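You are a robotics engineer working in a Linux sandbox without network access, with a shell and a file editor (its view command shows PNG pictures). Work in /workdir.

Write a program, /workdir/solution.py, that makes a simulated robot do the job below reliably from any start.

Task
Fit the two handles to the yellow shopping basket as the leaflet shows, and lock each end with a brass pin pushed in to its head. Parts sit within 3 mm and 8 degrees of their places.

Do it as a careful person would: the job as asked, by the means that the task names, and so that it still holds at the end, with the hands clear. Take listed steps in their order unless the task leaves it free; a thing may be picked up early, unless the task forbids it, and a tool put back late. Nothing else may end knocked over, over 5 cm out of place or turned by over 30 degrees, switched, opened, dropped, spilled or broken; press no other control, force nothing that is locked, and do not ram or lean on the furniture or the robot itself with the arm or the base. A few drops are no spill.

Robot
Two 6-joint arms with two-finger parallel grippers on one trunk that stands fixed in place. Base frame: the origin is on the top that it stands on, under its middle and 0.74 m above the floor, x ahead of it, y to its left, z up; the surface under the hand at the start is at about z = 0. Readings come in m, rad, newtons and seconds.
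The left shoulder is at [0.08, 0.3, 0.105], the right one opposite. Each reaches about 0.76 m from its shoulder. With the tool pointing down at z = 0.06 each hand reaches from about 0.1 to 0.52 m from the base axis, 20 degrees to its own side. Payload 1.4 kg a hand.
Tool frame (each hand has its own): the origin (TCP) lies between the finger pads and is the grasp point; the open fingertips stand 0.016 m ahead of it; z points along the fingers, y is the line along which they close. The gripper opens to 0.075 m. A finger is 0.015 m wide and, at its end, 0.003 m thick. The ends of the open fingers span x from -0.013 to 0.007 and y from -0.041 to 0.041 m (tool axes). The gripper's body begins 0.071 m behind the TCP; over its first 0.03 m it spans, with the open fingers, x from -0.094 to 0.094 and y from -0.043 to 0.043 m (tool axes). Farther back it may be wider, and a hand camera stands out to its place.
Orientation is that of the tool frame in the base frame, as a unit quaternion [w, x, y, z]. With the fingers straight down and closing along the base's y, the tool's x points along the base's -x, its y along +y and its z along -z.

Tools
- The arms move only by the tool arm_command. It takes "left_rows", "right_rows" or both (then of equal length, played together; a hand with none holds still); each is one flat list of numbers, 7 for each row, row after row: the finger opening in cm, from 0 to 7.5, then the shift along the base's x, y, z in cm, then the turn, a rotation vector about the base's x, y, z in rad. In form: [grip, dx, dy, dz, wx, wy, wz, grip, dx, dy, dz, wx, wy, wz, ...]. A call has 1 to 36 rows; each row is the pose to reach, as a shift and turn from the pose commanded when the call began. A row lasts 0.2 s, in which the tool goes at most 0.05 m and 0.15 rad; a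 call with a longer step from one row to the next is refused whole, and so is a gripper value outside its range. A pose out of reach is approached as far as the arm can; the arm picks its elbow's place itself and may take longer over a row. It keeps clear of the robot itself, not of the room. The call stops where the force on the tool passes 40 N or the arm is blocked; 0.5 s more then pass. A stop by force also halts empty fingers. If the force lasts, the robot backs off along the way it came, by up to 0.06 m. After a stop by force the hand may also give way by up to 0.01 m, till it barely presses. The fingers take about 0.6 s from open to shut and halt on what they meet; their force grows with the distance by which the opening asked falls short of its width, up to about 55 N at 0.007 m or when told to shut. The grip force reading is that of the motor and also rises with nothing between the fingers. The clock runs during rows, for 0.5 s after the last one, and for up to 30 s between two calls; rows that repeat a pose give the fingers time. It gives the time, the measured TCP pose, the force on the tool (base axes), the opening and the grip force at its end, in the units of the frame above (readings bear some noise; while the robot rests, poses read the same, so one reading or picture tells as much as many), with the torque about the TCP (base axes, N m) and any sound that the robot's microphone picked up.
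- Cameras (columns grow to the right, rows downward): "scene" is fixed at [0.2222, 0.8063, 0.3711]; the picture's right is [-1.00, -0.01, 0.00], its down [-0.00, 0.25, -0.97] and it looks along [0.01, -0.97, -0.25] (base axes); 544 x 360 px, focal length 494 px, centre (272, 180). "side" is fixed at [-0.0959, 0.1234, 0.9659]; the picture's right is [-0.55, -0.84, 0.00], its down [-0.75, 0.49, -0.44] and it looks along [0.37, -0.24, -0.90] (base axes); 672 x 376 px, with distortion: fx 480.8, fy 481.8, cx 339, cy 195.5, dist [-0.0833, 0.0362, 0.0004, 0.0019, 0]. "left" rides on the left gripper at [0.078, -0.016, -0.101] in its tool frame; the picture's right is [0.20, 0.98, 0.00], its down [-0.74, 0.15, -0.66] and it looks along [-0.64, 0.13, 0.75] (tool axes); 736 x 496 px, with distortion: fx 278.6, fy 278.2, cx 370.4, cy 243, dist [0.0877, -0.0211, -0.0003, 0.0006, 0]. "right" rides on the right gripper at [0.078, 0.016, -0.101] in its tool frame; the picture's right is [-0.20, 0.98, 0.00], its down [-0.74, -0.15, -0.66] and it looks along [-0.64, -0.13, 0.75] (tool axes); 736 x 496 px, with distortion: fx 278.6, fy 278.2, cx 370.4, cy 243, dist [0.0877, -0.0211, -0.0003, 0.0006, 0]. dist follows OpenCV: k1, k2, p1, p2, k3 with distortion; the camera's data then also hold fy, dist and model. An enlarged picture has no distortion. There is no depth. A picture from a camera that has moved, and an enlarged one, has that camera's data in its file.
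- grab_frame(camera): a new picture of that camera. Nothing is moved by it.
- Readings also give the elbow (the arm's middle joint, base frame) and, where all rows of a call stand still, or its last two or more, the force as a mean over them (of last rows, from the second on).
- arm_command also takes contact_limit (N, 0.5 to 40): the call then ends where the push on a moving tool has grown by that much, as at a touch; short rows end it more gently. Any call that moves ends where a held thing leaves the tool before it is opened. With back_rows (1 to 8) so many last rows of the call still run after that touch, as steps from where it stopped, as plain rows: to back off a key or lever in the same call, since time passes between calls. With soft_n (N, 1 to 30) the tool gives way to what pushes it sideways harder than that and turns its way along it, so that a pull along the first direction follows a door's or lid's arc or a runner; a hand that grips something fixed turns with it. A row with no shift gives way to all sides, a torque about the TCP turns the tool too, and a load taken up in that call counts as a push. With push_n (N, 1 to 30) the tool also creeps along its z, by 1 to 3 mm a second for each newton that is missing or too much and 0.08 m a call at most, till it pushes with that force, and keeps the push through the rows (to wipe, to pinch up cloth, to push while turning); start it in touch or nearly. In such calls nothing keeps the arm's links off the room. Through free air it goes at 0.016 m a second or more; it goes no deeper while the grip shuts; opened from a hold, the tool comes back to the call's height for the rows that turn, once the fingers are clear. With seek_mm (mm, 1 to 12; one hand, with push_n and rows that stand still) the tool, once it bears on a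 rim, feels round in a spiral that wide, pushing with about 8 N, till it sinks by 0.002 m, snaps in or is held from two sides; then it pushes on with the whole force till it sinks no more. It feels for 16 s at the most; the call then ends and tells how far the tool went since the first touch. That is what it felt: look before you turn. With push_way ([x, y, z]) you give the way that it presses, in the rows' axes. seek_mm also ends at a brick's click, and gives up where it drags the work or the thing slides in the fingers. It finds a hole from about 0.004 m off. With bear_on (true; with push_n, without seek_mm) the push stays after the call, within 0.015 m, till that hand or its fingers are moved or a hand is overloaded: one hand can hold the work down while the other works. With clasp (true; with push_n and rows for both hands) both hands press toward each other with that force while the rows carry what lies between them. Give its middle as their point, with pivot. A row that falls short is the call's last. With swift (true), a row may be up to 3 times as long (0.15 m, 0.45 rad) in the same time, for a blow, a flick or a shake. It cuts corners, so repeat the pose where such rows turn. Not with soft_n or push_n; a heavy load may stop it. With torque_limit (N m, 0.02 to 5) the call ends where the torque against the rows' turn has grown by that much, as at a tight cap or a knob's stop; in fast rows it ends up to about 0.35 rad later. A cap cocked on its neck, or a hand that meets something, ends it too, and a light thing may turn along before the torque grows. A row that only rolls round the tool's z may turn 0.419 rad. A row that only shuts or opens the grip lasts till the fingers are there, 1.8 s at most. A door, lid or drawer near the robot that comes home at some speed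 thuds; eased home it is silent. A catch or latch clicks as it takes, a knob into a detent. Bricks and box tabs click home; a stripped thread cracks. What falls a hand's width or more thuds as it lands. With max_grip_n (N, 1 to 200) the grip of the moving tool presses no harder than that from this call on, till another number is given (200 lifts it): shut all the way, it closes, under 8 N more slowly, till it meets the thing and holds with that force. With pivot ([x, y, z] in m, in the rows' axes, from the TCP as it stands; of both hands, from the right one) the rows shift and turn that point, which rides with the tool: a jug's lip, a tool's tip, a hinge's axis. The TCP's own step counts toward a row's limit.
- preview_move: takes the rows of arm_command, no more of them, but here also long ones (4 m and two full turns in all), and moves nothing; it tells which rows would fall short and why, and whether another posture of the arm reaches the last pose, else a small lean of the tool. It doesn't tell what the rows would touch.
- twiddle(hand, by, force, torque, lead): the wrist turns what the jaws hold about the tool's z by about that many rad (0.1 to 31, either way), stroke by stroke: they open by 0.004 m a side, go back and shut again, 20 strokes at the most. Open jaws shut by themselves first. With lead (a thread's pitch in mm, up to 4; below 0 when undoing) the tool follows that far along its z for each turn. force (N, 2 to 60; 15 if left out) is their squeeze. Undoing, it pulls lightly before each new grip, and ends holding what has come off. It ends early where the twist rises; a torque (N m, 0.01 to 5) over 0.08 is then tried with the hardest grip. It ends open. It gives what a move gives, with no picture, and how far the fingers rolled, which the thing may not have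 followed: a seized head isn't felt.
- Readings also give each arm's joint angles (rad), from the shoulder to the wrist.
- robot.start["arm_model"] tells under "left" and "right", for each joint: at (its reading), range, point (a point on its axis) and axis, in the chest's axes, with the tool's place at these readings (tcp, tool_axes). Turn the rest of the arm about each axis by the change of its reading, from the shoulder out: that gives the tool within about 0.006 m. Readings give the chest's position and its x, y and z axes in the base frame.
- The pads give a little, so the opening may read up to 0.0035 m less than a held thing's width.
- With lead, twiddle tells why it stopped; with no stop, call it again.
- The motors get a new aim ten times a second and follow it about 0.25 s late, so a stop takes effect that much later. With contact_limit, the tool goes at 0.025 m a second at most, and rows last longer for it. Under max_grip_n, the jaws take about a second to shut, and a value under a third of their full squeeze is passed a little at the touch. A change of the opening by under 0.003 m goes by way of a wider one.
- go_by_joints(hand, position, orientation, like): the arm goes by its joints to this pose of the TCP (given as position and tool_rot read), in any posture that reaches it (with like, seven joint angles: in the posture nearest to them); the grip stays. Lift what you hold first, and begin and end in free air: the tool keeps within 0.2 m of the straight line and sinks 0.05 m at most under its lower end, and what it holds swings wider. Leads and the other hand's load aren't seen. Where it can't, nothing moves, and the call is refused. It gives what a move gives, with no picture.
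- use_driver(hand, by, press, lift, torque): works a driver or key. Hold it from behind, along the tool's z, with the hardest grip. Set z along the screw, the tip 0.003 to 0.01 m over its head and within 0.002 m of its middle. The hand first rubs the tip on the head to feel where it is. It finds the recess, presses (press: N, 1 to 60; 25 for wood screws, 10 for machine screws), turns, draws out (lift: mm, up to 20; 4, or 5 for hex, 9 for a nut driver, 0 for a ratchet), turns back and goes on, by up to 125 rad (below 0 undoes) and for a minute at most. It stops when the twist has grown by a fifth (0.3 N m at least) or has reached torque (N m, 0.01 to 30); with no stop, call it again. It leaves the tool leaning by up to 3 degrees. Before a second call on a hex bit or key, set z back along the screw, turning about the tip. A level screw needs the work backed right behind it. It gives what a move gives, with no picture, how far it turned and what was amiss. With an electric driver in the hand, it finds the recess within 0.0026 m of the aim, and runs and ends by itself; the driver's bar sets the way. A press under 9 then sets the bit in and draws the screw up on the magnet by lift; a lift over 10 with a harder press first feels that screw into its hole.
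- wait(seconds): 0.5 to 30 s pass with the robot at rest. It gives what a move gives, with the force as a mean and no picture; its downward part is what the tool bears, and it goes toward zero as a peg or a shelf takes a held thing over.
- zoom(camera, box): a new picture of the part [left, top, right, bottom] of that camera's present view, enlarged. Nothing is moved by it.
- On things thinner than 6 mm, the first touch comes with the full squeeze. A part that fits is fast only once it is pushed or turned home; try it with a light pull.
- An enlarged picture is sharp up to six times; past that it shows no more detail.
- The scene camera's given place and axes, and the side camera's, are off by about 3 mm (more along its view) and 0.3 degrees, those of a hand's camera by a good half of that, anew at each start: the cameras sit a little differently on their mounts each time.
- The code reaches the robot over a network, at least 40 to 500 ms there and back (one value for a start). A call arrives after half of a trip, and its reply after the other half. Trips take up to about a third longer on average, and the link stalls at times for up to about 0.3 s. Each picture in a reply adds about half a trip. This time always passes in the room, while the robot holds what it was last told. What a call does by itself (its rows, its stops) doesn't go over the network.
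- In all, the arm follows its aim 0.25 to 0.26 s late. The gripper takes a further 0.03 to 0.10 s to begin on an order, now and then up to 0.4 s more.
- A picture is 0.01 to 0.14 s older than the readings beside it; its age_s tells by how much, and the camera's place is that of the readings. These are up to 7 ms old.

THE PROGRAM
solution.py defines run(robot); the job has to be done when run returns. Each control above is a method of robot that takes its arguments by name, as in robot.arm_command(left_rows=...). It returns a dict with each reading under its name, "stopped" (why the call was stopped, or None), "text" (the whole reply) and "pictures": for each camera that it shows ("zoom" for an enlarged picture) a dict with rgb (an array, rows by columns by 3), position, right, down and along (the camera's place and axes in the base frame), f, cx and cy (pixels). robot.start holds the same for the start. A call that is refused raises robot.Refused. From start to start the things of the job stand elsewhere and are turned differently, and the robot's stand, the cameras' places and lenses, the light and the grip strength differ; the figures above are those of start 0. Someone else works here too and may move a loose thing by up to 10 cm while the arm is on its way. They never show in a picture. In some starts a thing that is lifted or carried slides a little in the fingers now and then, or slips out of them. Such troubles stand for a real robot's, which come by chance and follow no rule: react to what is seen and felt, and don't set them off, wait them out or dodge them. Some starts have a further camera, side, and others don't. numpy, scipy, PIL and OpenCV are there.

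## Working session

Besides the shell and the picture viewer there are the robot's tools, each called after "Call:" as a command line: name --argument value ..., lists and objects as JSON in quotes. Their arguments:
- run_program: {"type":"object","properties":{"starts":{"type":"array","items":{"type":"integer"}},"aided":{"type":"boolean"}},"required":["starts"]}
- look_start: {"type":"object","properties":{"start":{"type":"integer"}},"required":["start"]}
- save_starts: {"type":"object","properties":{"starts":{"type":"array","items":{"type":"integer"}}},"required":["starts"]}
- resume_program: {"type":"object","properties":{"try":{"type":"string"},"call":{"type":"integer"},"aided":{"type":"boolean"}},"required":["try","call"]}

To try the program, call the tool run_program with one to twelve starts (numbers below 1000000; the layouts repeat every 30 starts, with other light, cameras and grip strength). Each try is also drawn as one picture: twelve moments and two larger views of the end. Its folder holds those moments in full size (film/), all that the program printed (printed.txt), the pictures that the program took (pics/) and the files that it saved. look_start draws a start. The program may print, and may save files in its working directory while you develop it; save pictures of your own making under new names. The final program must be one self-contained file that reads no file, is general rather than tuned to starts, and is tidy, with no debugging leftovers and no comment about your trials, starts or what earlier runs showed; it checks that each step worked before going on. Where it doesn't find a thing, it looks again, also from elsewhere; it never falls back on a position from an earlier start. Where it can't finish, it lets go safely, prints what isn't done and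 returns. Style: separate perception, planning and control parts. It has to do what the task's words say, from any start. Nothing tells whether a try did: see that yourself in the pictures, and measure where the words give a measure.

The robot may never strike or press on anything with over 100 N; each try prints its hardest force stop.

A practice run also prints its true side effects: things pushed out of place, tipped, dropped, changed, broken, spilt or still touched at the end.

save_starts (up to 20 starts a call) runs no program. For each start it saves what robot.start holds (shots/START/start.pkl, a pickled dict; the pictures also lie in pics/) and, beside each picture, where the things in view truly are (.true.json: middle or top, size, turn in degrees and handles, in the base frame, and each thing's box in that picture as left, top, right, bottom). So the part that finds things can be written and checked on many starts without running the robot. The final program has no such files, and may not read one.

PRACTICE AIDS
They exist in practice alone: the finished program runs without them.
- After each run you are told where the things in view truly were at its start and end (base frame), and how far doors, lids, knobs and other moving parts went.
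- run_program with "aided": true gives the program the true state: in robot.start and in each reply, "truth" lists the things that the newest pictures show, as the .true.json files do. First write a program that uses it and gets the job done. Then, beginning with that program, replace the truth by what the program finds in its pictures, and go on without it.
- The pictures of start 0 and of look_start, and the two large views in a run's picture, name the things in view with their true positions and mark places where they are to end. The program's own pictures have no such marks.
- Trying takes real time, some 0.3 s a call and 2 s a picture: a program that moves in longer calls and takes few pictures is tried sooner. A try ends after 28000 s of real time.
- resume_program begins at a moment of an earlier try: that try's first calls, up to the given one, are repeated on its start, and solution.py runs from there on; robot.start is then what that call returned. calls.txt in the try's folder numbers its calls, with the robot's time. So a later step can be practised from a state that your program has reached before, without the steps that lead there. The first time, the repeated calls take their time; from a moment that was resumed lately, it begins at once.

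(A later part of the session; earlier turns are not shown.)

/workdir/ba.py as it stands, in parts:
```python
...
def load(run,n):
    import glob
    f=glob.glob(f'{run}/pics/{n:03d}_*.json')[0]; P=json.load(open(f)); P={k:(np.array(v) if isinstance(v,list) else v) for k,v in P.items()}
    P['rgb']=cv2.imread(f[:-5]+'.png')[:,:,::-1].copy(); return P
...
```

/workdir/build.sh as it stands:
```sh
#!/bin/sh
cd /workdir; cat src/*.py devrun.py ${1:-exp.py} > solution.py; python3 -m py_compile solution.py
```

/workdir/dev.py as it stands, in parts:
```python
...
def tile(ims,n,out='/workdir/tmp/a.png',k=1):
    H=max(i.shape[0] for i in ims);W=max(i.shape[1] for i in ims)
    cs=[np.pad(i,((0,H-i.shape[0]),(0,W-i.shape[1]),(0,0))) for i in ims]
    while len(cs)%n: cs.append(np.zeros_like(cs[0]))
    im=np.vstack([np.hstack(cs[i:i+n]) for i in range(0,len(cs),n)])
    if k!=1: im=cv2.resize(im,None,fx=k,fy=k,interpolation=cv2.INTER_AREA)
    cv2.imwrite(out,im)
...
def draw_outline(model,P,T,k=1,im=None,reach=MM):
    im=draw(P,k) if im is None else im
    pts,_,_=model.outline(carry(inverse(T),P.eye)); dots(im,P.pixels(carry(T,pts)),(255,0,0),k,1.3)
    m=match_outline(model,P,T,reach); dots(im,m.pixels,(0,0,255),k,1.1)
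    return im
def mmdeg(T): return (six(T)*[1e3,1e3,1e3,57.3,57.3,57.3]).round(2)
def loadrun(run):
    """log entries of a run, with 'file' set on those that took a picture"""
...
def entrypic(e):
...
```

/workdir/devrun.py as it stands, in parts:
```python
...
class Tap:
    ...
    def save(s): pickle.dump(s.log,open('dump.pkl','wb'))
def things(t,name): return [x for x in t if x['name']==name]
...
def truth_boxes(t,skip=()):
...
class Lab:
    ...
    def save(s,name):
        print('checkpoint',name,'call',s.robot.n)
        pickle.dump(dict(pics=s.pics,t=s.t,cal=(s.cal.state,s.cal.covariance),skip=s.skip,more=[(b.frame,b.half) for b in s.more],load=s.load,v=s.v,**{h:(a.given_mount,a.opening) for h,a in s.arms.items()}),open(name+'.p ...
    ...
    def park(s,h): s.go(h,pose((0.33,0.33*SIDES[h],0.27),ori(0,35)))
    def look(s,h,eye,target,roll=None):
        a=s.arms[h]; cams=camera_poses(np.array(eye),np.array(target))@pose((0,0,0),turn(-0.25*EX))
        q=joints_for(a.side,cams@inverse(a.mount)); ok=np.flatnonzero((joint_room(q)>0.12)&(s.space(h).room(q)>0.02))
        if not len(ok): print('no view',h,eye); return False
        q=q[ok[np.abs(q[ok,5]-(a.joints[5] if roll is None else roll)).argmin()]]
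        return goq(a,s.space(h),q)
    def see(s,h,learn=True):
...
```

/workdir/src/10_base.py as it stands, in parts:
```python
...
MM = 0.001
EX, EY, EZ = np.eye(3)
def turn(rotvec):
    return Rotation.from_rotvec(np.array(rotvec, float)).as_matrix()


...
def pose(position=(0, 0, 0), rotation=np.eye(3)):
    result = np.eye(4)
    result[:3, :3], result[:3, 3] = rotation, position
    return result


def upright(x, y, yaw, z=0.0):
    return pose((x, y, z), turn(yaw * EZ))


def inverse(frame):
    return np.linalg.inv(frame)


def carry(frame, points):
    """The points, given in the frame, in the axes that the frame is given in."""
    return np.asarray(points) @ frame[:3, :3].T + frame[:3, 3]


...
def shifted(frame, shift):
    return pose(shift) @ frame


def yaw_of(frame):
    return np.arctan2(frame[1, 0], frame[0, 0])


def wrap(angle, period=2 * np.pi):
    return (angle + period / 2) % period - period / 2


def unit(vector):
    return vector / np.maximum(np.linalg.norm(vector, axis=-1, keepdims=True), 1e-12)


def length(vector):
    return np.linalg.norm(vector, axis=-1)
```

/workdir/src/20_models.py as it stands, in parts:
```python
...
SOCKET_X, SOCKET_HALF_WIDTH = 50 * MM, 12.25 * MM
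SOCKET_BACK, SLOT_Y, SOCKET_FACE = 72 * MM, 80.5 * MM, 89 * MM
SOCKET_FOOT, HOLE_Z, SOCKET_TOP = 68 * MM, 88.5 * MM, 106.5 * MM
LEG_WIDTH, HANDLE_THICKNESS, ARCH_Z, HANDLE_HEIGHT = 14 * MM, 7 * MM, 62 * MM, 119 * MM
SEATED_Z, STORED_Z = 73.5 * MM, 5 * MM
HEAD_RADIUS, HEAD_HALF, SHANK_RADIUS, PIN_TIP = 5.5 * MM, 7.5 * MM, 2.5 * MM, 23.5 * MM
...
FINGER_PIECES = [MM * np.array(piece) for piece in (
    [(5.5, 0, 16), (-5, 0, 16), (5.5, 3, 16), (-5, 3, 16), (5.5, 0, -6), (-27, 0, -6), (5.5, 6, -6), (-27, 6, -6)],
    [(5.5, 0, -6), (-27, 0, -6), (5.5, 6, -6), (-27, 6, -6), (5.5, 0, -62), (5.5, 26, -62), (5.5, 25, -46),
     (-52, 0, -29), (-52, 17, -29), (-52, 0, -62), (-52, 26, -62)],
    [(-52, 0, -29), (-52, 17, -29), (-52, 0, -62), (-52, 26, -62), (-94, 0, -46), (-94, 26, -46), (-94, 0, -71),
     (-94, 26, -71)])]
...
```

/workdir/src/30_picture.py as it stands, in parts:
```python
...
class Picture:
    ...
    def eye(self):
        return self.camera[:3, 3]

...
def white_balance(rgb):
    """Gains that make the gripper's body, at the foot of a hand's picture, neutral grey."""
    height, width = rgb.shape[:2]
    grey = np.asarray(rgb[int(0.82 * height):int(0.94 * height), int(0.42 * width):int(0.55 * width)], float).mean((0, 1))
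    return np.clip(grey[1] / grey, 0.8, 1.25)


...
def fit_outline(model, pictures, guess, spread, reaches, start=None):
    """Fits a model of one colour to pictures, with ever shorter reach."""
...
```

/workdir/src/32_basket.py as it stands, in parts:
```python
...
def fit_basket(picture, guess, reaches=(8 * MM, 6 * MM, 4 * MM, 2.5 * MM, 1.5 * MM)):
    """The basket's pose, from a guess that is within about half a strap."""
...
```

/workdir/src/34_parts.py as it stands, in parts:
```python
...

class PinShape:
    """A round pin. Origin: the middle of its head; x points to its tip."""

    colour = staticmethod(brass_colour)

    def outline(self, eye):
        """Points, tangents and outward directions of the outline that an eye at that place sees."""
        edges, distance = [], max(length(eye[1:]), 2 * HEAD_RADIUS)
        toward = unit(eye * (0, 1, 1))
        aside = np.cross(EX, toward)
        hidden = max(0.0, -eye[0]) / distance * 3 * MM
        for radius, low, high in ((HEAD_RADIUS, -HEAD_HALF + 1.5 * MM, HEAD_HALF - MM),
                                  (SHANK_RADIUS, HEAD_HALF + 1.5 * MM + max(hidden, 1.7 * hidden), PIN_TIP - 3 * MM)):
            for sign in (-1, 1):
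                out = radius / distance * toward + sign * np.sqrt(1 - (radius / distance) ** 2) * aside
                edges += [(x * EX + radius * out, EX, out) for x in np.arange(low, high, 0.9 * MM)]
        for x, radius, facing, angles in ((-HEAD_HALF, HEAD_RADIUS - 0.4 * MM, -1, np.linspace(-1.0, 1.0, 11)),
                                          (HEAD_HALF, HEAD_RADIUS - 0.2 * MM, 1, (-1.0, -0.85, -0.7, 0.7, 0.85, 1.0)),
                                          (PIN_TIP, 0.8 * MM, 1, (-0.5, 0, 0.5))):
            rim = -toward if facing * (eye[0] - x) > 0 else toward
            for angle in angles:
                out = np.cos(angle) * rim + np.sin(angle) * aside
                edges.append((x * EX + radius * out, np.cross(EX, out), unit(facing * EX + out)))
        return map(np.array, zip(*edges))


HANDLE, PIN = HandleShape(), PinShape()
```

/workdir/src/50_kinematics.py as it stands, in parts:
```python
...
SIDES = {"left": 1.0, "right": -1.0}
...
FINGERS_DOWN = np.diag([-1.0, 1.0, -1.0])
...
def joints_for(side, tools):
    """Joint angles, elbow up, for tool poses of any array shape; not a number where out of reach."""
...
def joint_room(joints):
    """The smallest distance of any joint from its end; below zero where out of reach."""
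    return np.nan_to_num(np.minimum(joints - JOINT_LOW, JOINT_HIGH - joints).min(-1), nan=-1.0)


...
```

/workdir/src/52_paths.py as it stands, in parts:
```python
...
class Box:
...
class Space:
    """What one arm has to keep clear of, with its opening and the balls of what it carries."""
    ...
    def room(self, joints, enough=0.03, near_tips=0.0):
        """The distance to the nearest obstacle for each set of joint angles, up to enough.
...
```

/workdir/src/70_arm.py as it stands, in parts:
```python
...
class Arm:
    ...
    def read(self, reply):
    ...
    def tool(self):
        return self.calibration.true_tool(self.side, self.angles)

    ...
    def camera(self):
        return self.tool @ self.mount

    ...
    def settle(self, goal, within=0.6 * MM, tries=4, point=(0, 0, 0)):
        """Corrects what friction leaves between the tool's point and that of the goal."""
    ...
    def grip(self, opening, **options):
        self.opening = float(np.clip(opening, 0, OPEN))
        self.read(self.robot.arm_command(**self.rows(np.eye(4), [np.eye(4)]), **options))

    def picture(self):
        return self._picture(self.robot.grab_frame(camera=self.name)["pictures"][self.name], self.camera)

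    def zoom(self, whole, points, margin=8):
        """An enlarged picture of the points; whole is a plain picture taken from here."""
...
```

```bash
cd /workdir; python3 - <<'E'
s=open('/workdir/src/34_parts.py').read()
a=s.index('class PinShape'); b=s.index('HANDLE, PIN')
s=s[:a]+'''class PinShape:
    """A round pin. Origin: the middle of its head; x points to its tip."""

    colour = staticmethod(brass_colour)
    # Corners of its profile: place along x, and radius.
    PROFILE = np.array([(-HEAD_HALF, 0), (-HEAD_HALF, HEAD_RADIUS - 0.6 * MM), (-HEAD_HALF + 0.6 * MM, HEAD_RADIUS),
                        (HEAD_HALF, HEAD_RADIUS), (HEAD_HALF + 1e-6, SHANK_RADIUS), (PIN_TIP - 2.5 * MM, SHANK_RADIUS),
                        (PIN_TIP, 0.8 * MM)])

    def outline(self, eye):
        """Points, tangents and outward directions of the outline that an eye at that place sees."""
        toward = unit(eye * (0, 1, 1))
        aside = np.cross(EX, toward)
        edges = []
        for (low, radius), (high, _) in self.PROFILE[2:4], self.PROFILE[4:6]:
            sine = radius / max(length(eye[1:]), 1.1 * radius)
            for out in (sine * toward + sign * np.sqrt(1 - sine ** 2) * aside for sign in (-1, 1)):
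                edges += [(x * EX + radius * out, EX, out) for x in np.arange(low + 0.8 * MM, high - 0.4 * MM, 0.9 * MM)]
        for index, facing, count in ((1, -1, 36), (2, -1, 36), (3, 1, 36), (5, 1, 16), (6, 1, 8)):
            x, radius = self.PROFILE[index]
            for angle in np.arange(count) * 2 * np.pi / count:
                out = np.cos(angle) * toward + np.sin(angle) * aside
                edges.append((x * EX + radius * out, np.cross(EX, out), unit(facing * EX + out)))
        points, tangents, outward = map(np.array, zip(*edges))
        sight = unit(points - eye)
        across = unit(np.cross(sight, tangents))
        across *= np.sign(np.sum(across * outward, -1))[:, None]
        rays = (points + 0.08 * MM * across)[:, None] + np.arange(-32, 32, 0.25)[:, None] * MM * sight[:, None]
        free = (length(rays[..., 1:]) > np.interp(rays[..., 0], *self.PROFILE[1:].T, left=-1, right=-1)).all(1)
        return points[free], tangents[free], across[free]


'''+s[b:]
open('/workdir/src/34_parts.py','w').write(s)
E
cat > src/60_grips.py <<'E'


# =============================================================================
# Planning: grips
# =============================================================================

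def handle_boxes(frame):
    angles = np.linspace(0, np.pi, 7)
    line = np.r_[[SOCKET_X * EX], np.c_[SOCKET_X * np.cos(angles), 0 * angles, ARCH_Z + SOCKET_X * np.sin(angles)], [-SOCKET_X * EX]]
    return [Box(frame @ pose((a + b) / 2, np.c_[unit(b - a), EY, np.cross(unit(b - a), EY)]),
                np.array([length(b - a) / 2 + MM, HANDLE_THICKNESS / 2, LEG_WIDTH / 2 + MM])) for a, b in zip(line, line[1:])]


def pin_grip(tilt, lean=0.0, reverse=False, back=2.5 * MM, below=4.5 * MM):
    """The tool in a lying pin's frame. It tilts toward the tip, with the camera behind the pin unless reversed."""
    rotation = turn(-tilt * EY) @ turn(np.pi * reverse * EZ) @ FINGERS_DOWN
    corners = FINGER_PIECES[0][:2] @ rotation.T
    return pose((0, 0, 0), turn(lean * EX)) @ pose((-back - corners[:, 0].mean(), 0, -below - corners[:, 2].min()), rotation)
E
cat > t.py <<'E'
from dev import *
L=[e for e in loadrun(10) if 'file' in e]
e=L[13]; P=entrypic(e); f=fit_basket(entrypic(L[12]),e['extra']['basket']); P.camera=upright(.29,.06,0)@inverse(f.frame)@P.camera
g=upright(.356,.186,np.radians(82),.0055)@pose((-.008,0,0))
f=fit_outline(PIN,[P],g,np.array([.005,.005,.002,.01,.05,.2]),np.array([6,4,2,1,.6])*MM); print(f.likeness,f.edges,mmdeg(f.frame))
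ims=[draw_outline(PIN,P,f.frame,2)[350:750,800:1300]]
d=pickle.load(open('runs/011_start4/in.pkl','rb')); t=d['t']
exec(open('devrun.py').read())
W=truth_boxes(t,d['skip'])+handle_boxes(upright(.29,.1405,0,SEATED_Z))
for x in things(t,'brass pin'):
    F=upright(*x['centre'][:2],np.radians(x['yaw']+90),.0055)@pose((-.008,0,0)); W=truth_boxes(t,d['skip']+[x])+handle_boxes(upright(.29,.1405,0,SEATED_Z))
    for h in SIDES:
      for rev in(0,1):
        T=np.array([F@pin_grip(np.radians(a),0,rev,below=.0045) for a in range(-40,41,10)]); q=joints_for(SIDES[h],T)
        print(x['centre'],h,rev,' '.join('  .' if j<.07 else '%3d'%(x*1e3) for j,x in zip(joint_room(q),Space(SIDES[h],W,.025).room(q,near_tips=.01))))
tile(ims,1)
E
python3 t.py
```

```text
0.5392156862745098 55 [356.25 179.7    3.02  -0.21   0.25  81.59]
[0.179, 0.183, 0.006] left 0   .   .   .   .   .   .   .   .   .
[0.179, 0.183, 0.006] left 1   2  -2  -7 -12 -23 -27 -28 -29 -32
[0.179, 0.183, 0.006] right 0   .   .   .   .  -9 -10  -8 -12 -34
[0.179, 0.183, 0.006] right 1   .   .   . -10 -15 -27 -28 -29 -32
[0.356, 0.186, 0.006] left 0  -8   7   2   6   2  -1  -7   .   .
[0.356, 0.186, 0.006] left 1   1  -5 -18 -21 -26 -13  -7 -22 -36
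[0.356, 0.186, 0.006] right 0   .   .   .   .   .   .   . -25 -23
[0.356, 0.186, 0.006] right 1   .   .   .   .   .   .   .   .   .
[0.1, 0.061, 0.006] left 0   .  -1  -1   0   0   4   9  11  11
[0.1, 0.061, 0.006] left 1   .   .   .   .   .   .   .   .   .
[0.1, 0.061, 0.006] right 0   .   .   .   .   .   .   .   .   .
[0.1, 0.061, 0.006] right 1   1   4  11  11  11  11   .   .   .
[0.328, -0.09, 0.006] left 0   .   .   .   .   .   .   .   .   .
[0.328, -0.09, 0.006] left 1   9   9  10  10   .   .   .   .   .
[0.328, -0.09, 0.006] right 0   .   .   .   .   .   .   .   .   .
[0.328, -0.09, 0.006] right 1  10  10  10  11  10  -8 -41   .   .
```

View /workdir/tmp/a.png

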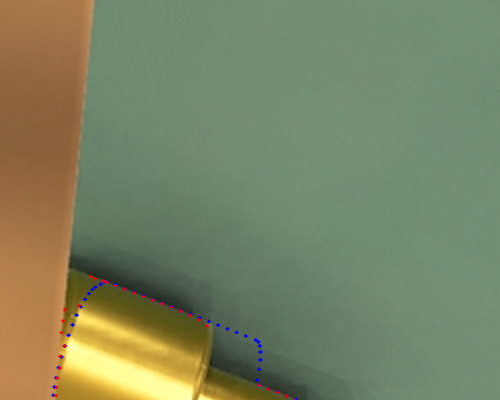

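```bash
cd /workdir; cat > exp.py <<'E'
def go(robot):
    L=Lab(robot,'/workdir/runs/011_start4/in.pkl'); a=L.arms['left']; r=L.arms['right']
    a.balance=white_balance(L.pics['left']['rgb']); r.balance=white_balance(L.pics['right']['rgb'])
    def flat(B): return B@upright(0,0,np.pi) if abs(wrap(yaw_of(B)))>2 else B
    L.load['left']=np.zeros((0,4)); L.more+=handle_boxes(upright(.29,.1405,0,SEATED_Z))
    L.park('right')
    x=min(things(L.t,'brass pin'),key=lambda x:x['centre'][0]); L.skip.append(x)
    F=upright(*x['centre'][:2],np.radians(x['yaw']+90),.0055)@pose((-.008,0,0)); G=pin_grip(np.radians(40))
    a.grip(.025)
    L.look('left',(.12,.16,.3),(.2,.06,.05)); L.see('left'); 
    L.go('left',shifted(F@G,(0,0,.025)),.01); a.settle(shifted(F@G,(0,0,.025)))
    robot.note='pregrasp'; P,f=L.see('left')
    box=np.array(list(itertools.product((-.012,.028),(-.012,.012),(-.01,.01))))
    Z=a.zoom(P,carry(F,box))
    f=fit_outline(PIN,[Z],F,np.array([.004,.004,.002,.01,.01,.1]),np.array([5,3,2,1,.6])*MM); print('pin %.2f'%f.likeness,f.edges,mmdeg(f.frame),mmdeg(F))
    F=a.camera@inverse(P.camera)@f.frame
    a.line(F@G,step=.006); a.settle(F@G); print(a.force,mmdeg(a.tool)); robot.note='down'; P=a.picture(); a.zoom(P,carry(F,box))
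    a.grip(0); print('gap',a.gap,a.force)
    a.line(shifted(a.tool,(0,0,.03)),step=.008); robot.note='lifted'; P=a.picture(); g=a.tool@inverse(G); Z=a.zoom(P,carry(g,box))
    f=fit_outline(PIN,[Z],g,np.array([.003,.002,.003,.01,.1,.03]),np.array([4,3,2,1,.6])*MM); print('pin %.2f'%f.likeness,f.edges,mmdeg(inverse(g)@f.frame),mmdeg(f.frame@pose((.008,0,0))),things(robot.truth,'brass pin'))
    inhand=inverse(a.tool)@f.frame; L.v['pin']=inhand
    B=flat(L.cal.basket)
    T=B@upright(-.05,SOCKET_FACE+PIN_TIP+.012,-np.pi/2,HOLE_Z)@pose((0,0,0),turn(np.radians(22)*EX))@inverse(inhand)
    L.go('left',T,.01); a.settle(T); robot.note='hover'; P,f=L.see('left'); a.zoom(P,carry(a.tool@inhand,box*1.5))
    print(mmdeg(inverse(B)@a.tool@inhand@pose((.008,0,0))),things(robot.truth,'brass pin'))
    L.save('hover')
E
./build.sh
```

```text
(no output)
```

Call:
resume_program --try "011_start4" --call 33 --aided true

```text
start 4: the program ran to its end; ended at 90 s after 29 calls; force stops 0; side effects: shop handle is still touched; picture: runs/012_start4/film.png
truly, at the start (base frame, m): shopping basket middle [0.29, 0.06, 0.055], turned -90.0 degrees; basket handle middle [0.232, 0.252, 0.065], turned -105.0 degrees; brass pin middle [0.179, 0.183, 0.006], turned 66.0 degrees; brass pin middle [0.356, 0.186, 0.006], turned -8.0 degrees; basket handle middle [0.191, -0.13, 0.065], turned -96.0 degrees; brass pin middle [0.1, 0.061, 0.006], turned 173.0 degrees; brass pin middle [0.328, -0.09, 0.006], turned 86.0 degrees; wing nut middle [0.325, 0.395, 0.01], turned -20.0 degrees; strap guide middle [0.265, 0.37, 0.017], turned -90.0 degrees; handle holder middle [0.238, 0.276, 0.012], turned -105.0 degrees; brass spacer middle [0.265, 0.425, 0.011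], turned -90.0 degrees; wing nut middle [0.325, 0.47, 0.01], turned -70.0 degrees; roller middle [0.2, 0.385, 0.011], turned -90.0 degrees; brass spacer middle [0.265, 0.475, 0.011], turned -90.0 degrees; leaflet middle [0.517, 0.057, 0.133], turned -91.0 degrees; roller middle [0.2, 0.455, 0.011], turned -90.0 degrees
truly, at the end (base frame, m): shopping basket middle [0.29, 0.06, 0.055], turned -90.0 degrees; basket handle middle [0.22, 0.189, 0.065], turned -123.0 degrees; brass pin middle [0.179, 0.183, 0.006], turned 66.0 degrees; brass pin middle [0.356, 0.186, 0.006], turned -8.0 degrees; basket handle middle [0.191, -0.13, 0.065], turned -96.0 degrees; brass pin middle [0.1, 0.061, 0.006], turned 173.0 degrees; brass pin middle [0.328, -0.09, 0.006], turned 86.0 degrees; handle holder middle [0.238, 0.217, 0.015], turned -123.0 degrees; strap guide middle [0.265, 0.37, 0.017], turned -90.0 degrees; roller middle [0.2, 0.385, 0.011], turned -90.0 degrees; wing nut middle [0.325, 0.395, 0.01], turned -20.0 degrees; brass spacer middle [0.265, 0.425, 0.011], turned -90.0 degrees; roller middle [0.2, 0.455, 0.011], turned -90.0 degrees; brass spacer middle [0.265, 0.475, 0.011], turned -90.0 degrees; wing nut middle [0.325, 0.47, 0.01], turned -70.0 degrees; leaflet middle [0.517, 0.057, 0.133], turned -91.0 degrees
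ke 0.96 71 True chi 10.9 [288.2  61.5   0.2  -0.2  -0.1   0.6]
pin 0.82 64 [ 98.7  65.3   3.1   0.2   0.2 -96.9] [101.   68.9   5.5  -0.   -0.  -97. ]
   [call 12 arm_command None {'left hand out of reach, approached as far as the arm can': "row 2 (row 2: the arm would meet the robot's body; short by 0.003 m and 0.0 rad)"} ]
   [call 13 arm_command None {'left hand out of reach, approached as far as the arm can': "row 1 (row 1: the arm would meet the robot's body; short by 0.011 m and 0.0 rad)"} ]
   [call 14 arm_command None {'left hand out of reach, approached as far as the arm can': "row 1 (row 1: the arm would meet the robot's body; short by 0.011 m and 0.0 rad)"} ]
   [call 15 arm_command None {'left hand out of reach, approached as far as the arm can': "row 1 (row 1: the arm would meet the robot's body; short by 0.011 m and 0.0 rad)"} ]
   [call 16 arm_command None {'left hand out of reach, approached as far as the arm can': "row 1 (row 1: the arm would meet the robot's body; short by 0.011 m and 0.0 rad)"} ]
[1.1 0.  1.2] [101.7  80.5  35.3 111.9  98.7 -40.4]
gap 0.0002 [0.1 0.1 0.5]
pin 0.00 0 [ 0.  0.  0. -0. -0. -0.] [ 97.8  60.   52.8   0.3   1.  -97.2] [{'name': 'brass pin', 'centre': [0.179, 0.183, 0.006], 'size': [0.011, 0.011, 0.031], 'yaw': 66.0, 'tilt': 90, 'foot_top_z': [0.0, 0.011]}, {'name': 'brass pin', 'centre': [0.356, 0.186, 0.006], 'size': [0.011, 0.011, 0.031], 'yaw': -8.0, 'tilt': 90, 'foot_top_z': [0.0, 0.011]}, {'name': 'brass pin', 'centre': [0.1, 0.061, 0.006], 'size': [0.011, 0.011, 0.031], 'yaw': 173.0, 'tilt': 90, 'foot_top_z': [0.0, 0.011]}, {'name': 'brass pin', 'centre': [0.328, -0.09, 0.006], 'size': [0.011, 0.011, 0.031], 'yaw': 86.0, 'tilt': 90, 'foot_top_z': [0.0, 0.011]}]
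go left [-0.25 -0.82  2.55  0.86 -0.58 -1.28] room [0.0125]
see left like 0.94 126 True chi 2.9 [288.6  60.6  -0.2   0.1  -0.1   0.6]
[-50.6 116.8  88.   16.5 -16.2 -88.7] [{'name': 'brass pin', 'centre': [0.179, 0.183, 0.006], 'size': [0.011, 0.011, 0.031], 'yaw': 66.0, 'tilt': 90, 'foot_top_z': [0.0, 0.011]}, {'name': 'brass pin', 'centre': [0.356, 0.186, 0.006], 'size': [0.011, 0.011, 0.031], 'yaw': -8.0, 'tilt': 90, 'foot_top_z': [0.0, 0.011]}, {'name': 'brass pin', 'centre': [0.1, 0.061, 0.006], 'size': [0.011, 0.011, 0.031], 'yaw': 173.0, 'tilt': 90, 'foot_top_z': [0.0, 0.011]}, {'name': 'brass pin', 'centre': [0.328, -0.09, 0.006], 'size': [0.011, 0.011, 0.031], 'yaw': 86.0, 'tilt': 90, 'foot_top_z': [0.0, 0.011]}]
checkpoint hover call 29
```

```bash
cd /workdir; ls; ls runs; wc -l src/*.py devrun.py exp.py dev.py; cat src/10_base.py src/20_models.py
```

```text
__pycache__
ba.py
build.sh
cat.py
crop.py
dev.py
devrun.py
exp.py
kin_fit.py
layouts.py
lib0.py
lib1.py
mont.py
pics
runs
shots
solution.py
src
start0
summ.py
t.py
t2.py
tmp
003_start0
004_start4
005_start0
006_start4
007_start4
008_start4
009_start4
010_start4
011_start4
012_start4
   73 src/10_base.py
   64 src/20_models.py
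  202 src/30_picture.py
  130 src/32_basket.py
   71 src/34_parts.py
  106 src/50_kinematics.py
  168 src/52_paths.py
   83 src/55_calibration.py
   18 src/60_grips.py
  116 src/70_arm.py
   86 devrun.py
   26 exp.py
   51 dev.py
 1194 total
"""Fits two handles to a woven basket and locks their four ends with brass pins."""

import itertools
from dataclasses import dataclass, field

import cv2
import numpy as np
from scipy.optimize import least_squares
from scipy.spatial.transform import Rotation

# =============================================================================
# Rigid motions
# =============================================================================

MM = 0.001
EX, EY, EZ = np.eye(3)


def turn(rotvec):
    return Rotation.from_rotvec(np.array(rotvec, float)).as_matrix()


def rotvec(matrix):
    return Rotation.from_matrix(matrix[..., :3, :3]).as_rotvec()


def pose(position=(0, 0, 0), rotation=np.eye(3)):
    result = np.eye(4)
    result[:3, :3], result[:3, 3] = rotation, position
    return result


def upright(x, y, yaw, z=0.0):
    return pose((x, y, z), turn(yaw * EZ))


def inverse(frame):
    return np.linalg.inv(frame)


def carry(frame, points):
    """The points, given in the frame, in the axes that the frame is given in."""
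    return np.asarray(points) @ frame[:3, :3].T + frame[:3, 3]


def nudge(step):
    """The motion of a six-vector: shift, then rotation vector."""
    return pose(step[:3], turn(step[3:]))


def six(frame):
    return np.r_[frame[:3, 3], rotvec(frame)]


def shifted(frame, shift):
    return pose(shift) @ frame


def yaw_of(frame):
    return np.arctan2(frame[1, 0], frame[0, 0])


def wrap(angle, period=2 * np.pi):
    return (angle + period / 2) % period - period / 2


def unit(vector):
    return vector / np.maximum(np.linalg.norm(vector, axis=-1, keepdims=True), 1e-12)


def length(vector):
    return np.linalg.norm(vector, axis=-1)


# =============================================================================
# The parts and the gripper
# =============================================================================

YELLOW, WHITE, GREEN, TABLE = range(4)
COLOURS = np.array([(190, 158, 14), (170, 170, 168), (18, 120, 62), (95, 128, 95)], float)

# Basket: origin under its middle, x along the long walls, sockets on the walls at +y and -y.
PITCH, STRAP = 17.5 * MM, 15 * MM
BASKET_HALF = np.array([6 * PITCH, 4 * PITCH])
BASKET_HEIGHT, WEAVE_FOOT = 110 * MM, 2 * MM
SOCKET_X, SOCKET_HALF_WIDTH = 50 * MM, 12.25 * MM
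SOCKET_BACK, SLOT_Y, SOCKET_FACE = 72 * MM, 80.5 * MM, 89 * MM
SOCKET_FOOT, HOLE_Z, SOCKET_TOP = 68 * MM, 88.5 * MM, 106.5 * MM
LEG_WIDTH, HANDLE_THICKNESS, ARCH_Z, HANDLE_HEIGHT = 14 * MM, 7 * MM, 62 * MM, 119 * MM
SEATED_Z, STORED_Z = 73.5 * MM, 5 * MM
HEAD_RADIUS, HEAD_HALF, SHANK_RADIUS, PIN_TIP = 5.5 * MM, 7.5 * MM, 2.5 * MM, 23.5 * MM


def socket_boxes():
    """Low and high corners of the four sockets."""
    for x, side in itertools.product((-SOCKET_X, SOCKET_X), (-1, 1)):
        ys = sorted((side * SOCKET_BACK, side * SOCKET_FACE))
        yield (np.array([x - SOCKET_HALF_WIDTH, ys[0], SOCKET_FOOT]), np.array([x + SOCKET_HALF_WIDTH, ys[1], SOCKET_TOP]))


def weave_cells():
    """Each crossing of straps: middle, normal, the upper strap's direction and colour, the lower one's colour."""
    stripes = [(YELLOW, YELLOW, WHITE, WHITE), (WHITE, WHITE, YELLOW, YELLOW)]
    rows = (YELLOW, GREEN, YELLOW, YELLOW, GREEN, GREEN)
    for i, j in itertools.product(range(12), range(8)):
        middle = np.array([(i - 5.5) * PITCH, (j - 3.5) * PITCH, WEAVE_FOOT + 0.5 * MM])
        across, along = stripes[0][i % 4], stripes[1][j % 4]
        yield (middle, EZ, EY, across, along) if (i + j) % 2 else (middle, EZ, EX, along, across)
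    for axis, side, outer in itertools.product((0, 1), (-1, 1), (True, False)):
        run, out, count = (EX, EY)[axis], side * (EY, EX)[axis], (12, 8)[axis]
        normal = out if outer else -out
        for i, k in itertools.product(range(count), range(6)):
            rim = k == 5
            middle = ((i - (count - 1) / 2) * PITCH * run + BASKET_HALF[1 - axis] * out
                      + ((k + 0.5) * PITCH + WEAVE_FOOT) * EZ + (1.7 if rim else 0.7) * MM * normal)
            upright_on_top = (i % 2 == 0) == (side > 0) if rim else ((i + k) % 2 == 0) == outer
            if upright_on_top:
                yield middle, normal, EZ, stripes[axis][i % 4], rows[k]
            else:
                yield middle, normal, run, rows[k], rows[k] if rim else stripes[axis][i % 4]


# Gripper, in tool axes: convex pieces of one finger, with y counted from its pad.
FINGER_PIECES = [MM * np.array(piece) for piece in (
    [(5.5, 0, 16), (-5, 0, 16), (5.5, 3, 16), (-5, 3, 16), (5.5, 0, -6), (-27, 0, -6), (5.5, 6, -6), (-27, 6, -6)],
    [(5.5, 0, -6), (-27, 0, -6), (5.5, 6, -6), (-27, 6, -6), (5.5, 0, -62), (5.5, 26, -62), (5.5, 25, -46),
     (-52, 0, -29), (-52, 17, -29), (-52, 0, -62), (-52, 26, -62)],
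    [(-52, 0, -29), (-52, 17, -29), (-52, 0, -62), (-52, 26, -62), (-94, 0, -46), (-94, 26, -46), (-94, 0, -71),
     (-94, 26, -71)])]
PALM = MM * np.array(list(itertools.product((-94, 8), (-45, 45), (-61, -92))))
CARRIAGE = MM * np.array(list(itertools.product((-94, 8), (0, 27), (-61, -72))))


def gripper_pieces(gap):
    fingers = [(piece + gap / 2 * EY) * (1, side, 1) for piece in [*FINGER_PIECES, CARRIAGE] for side in (-1, 1)]
    return [*fingers, PALM]
```

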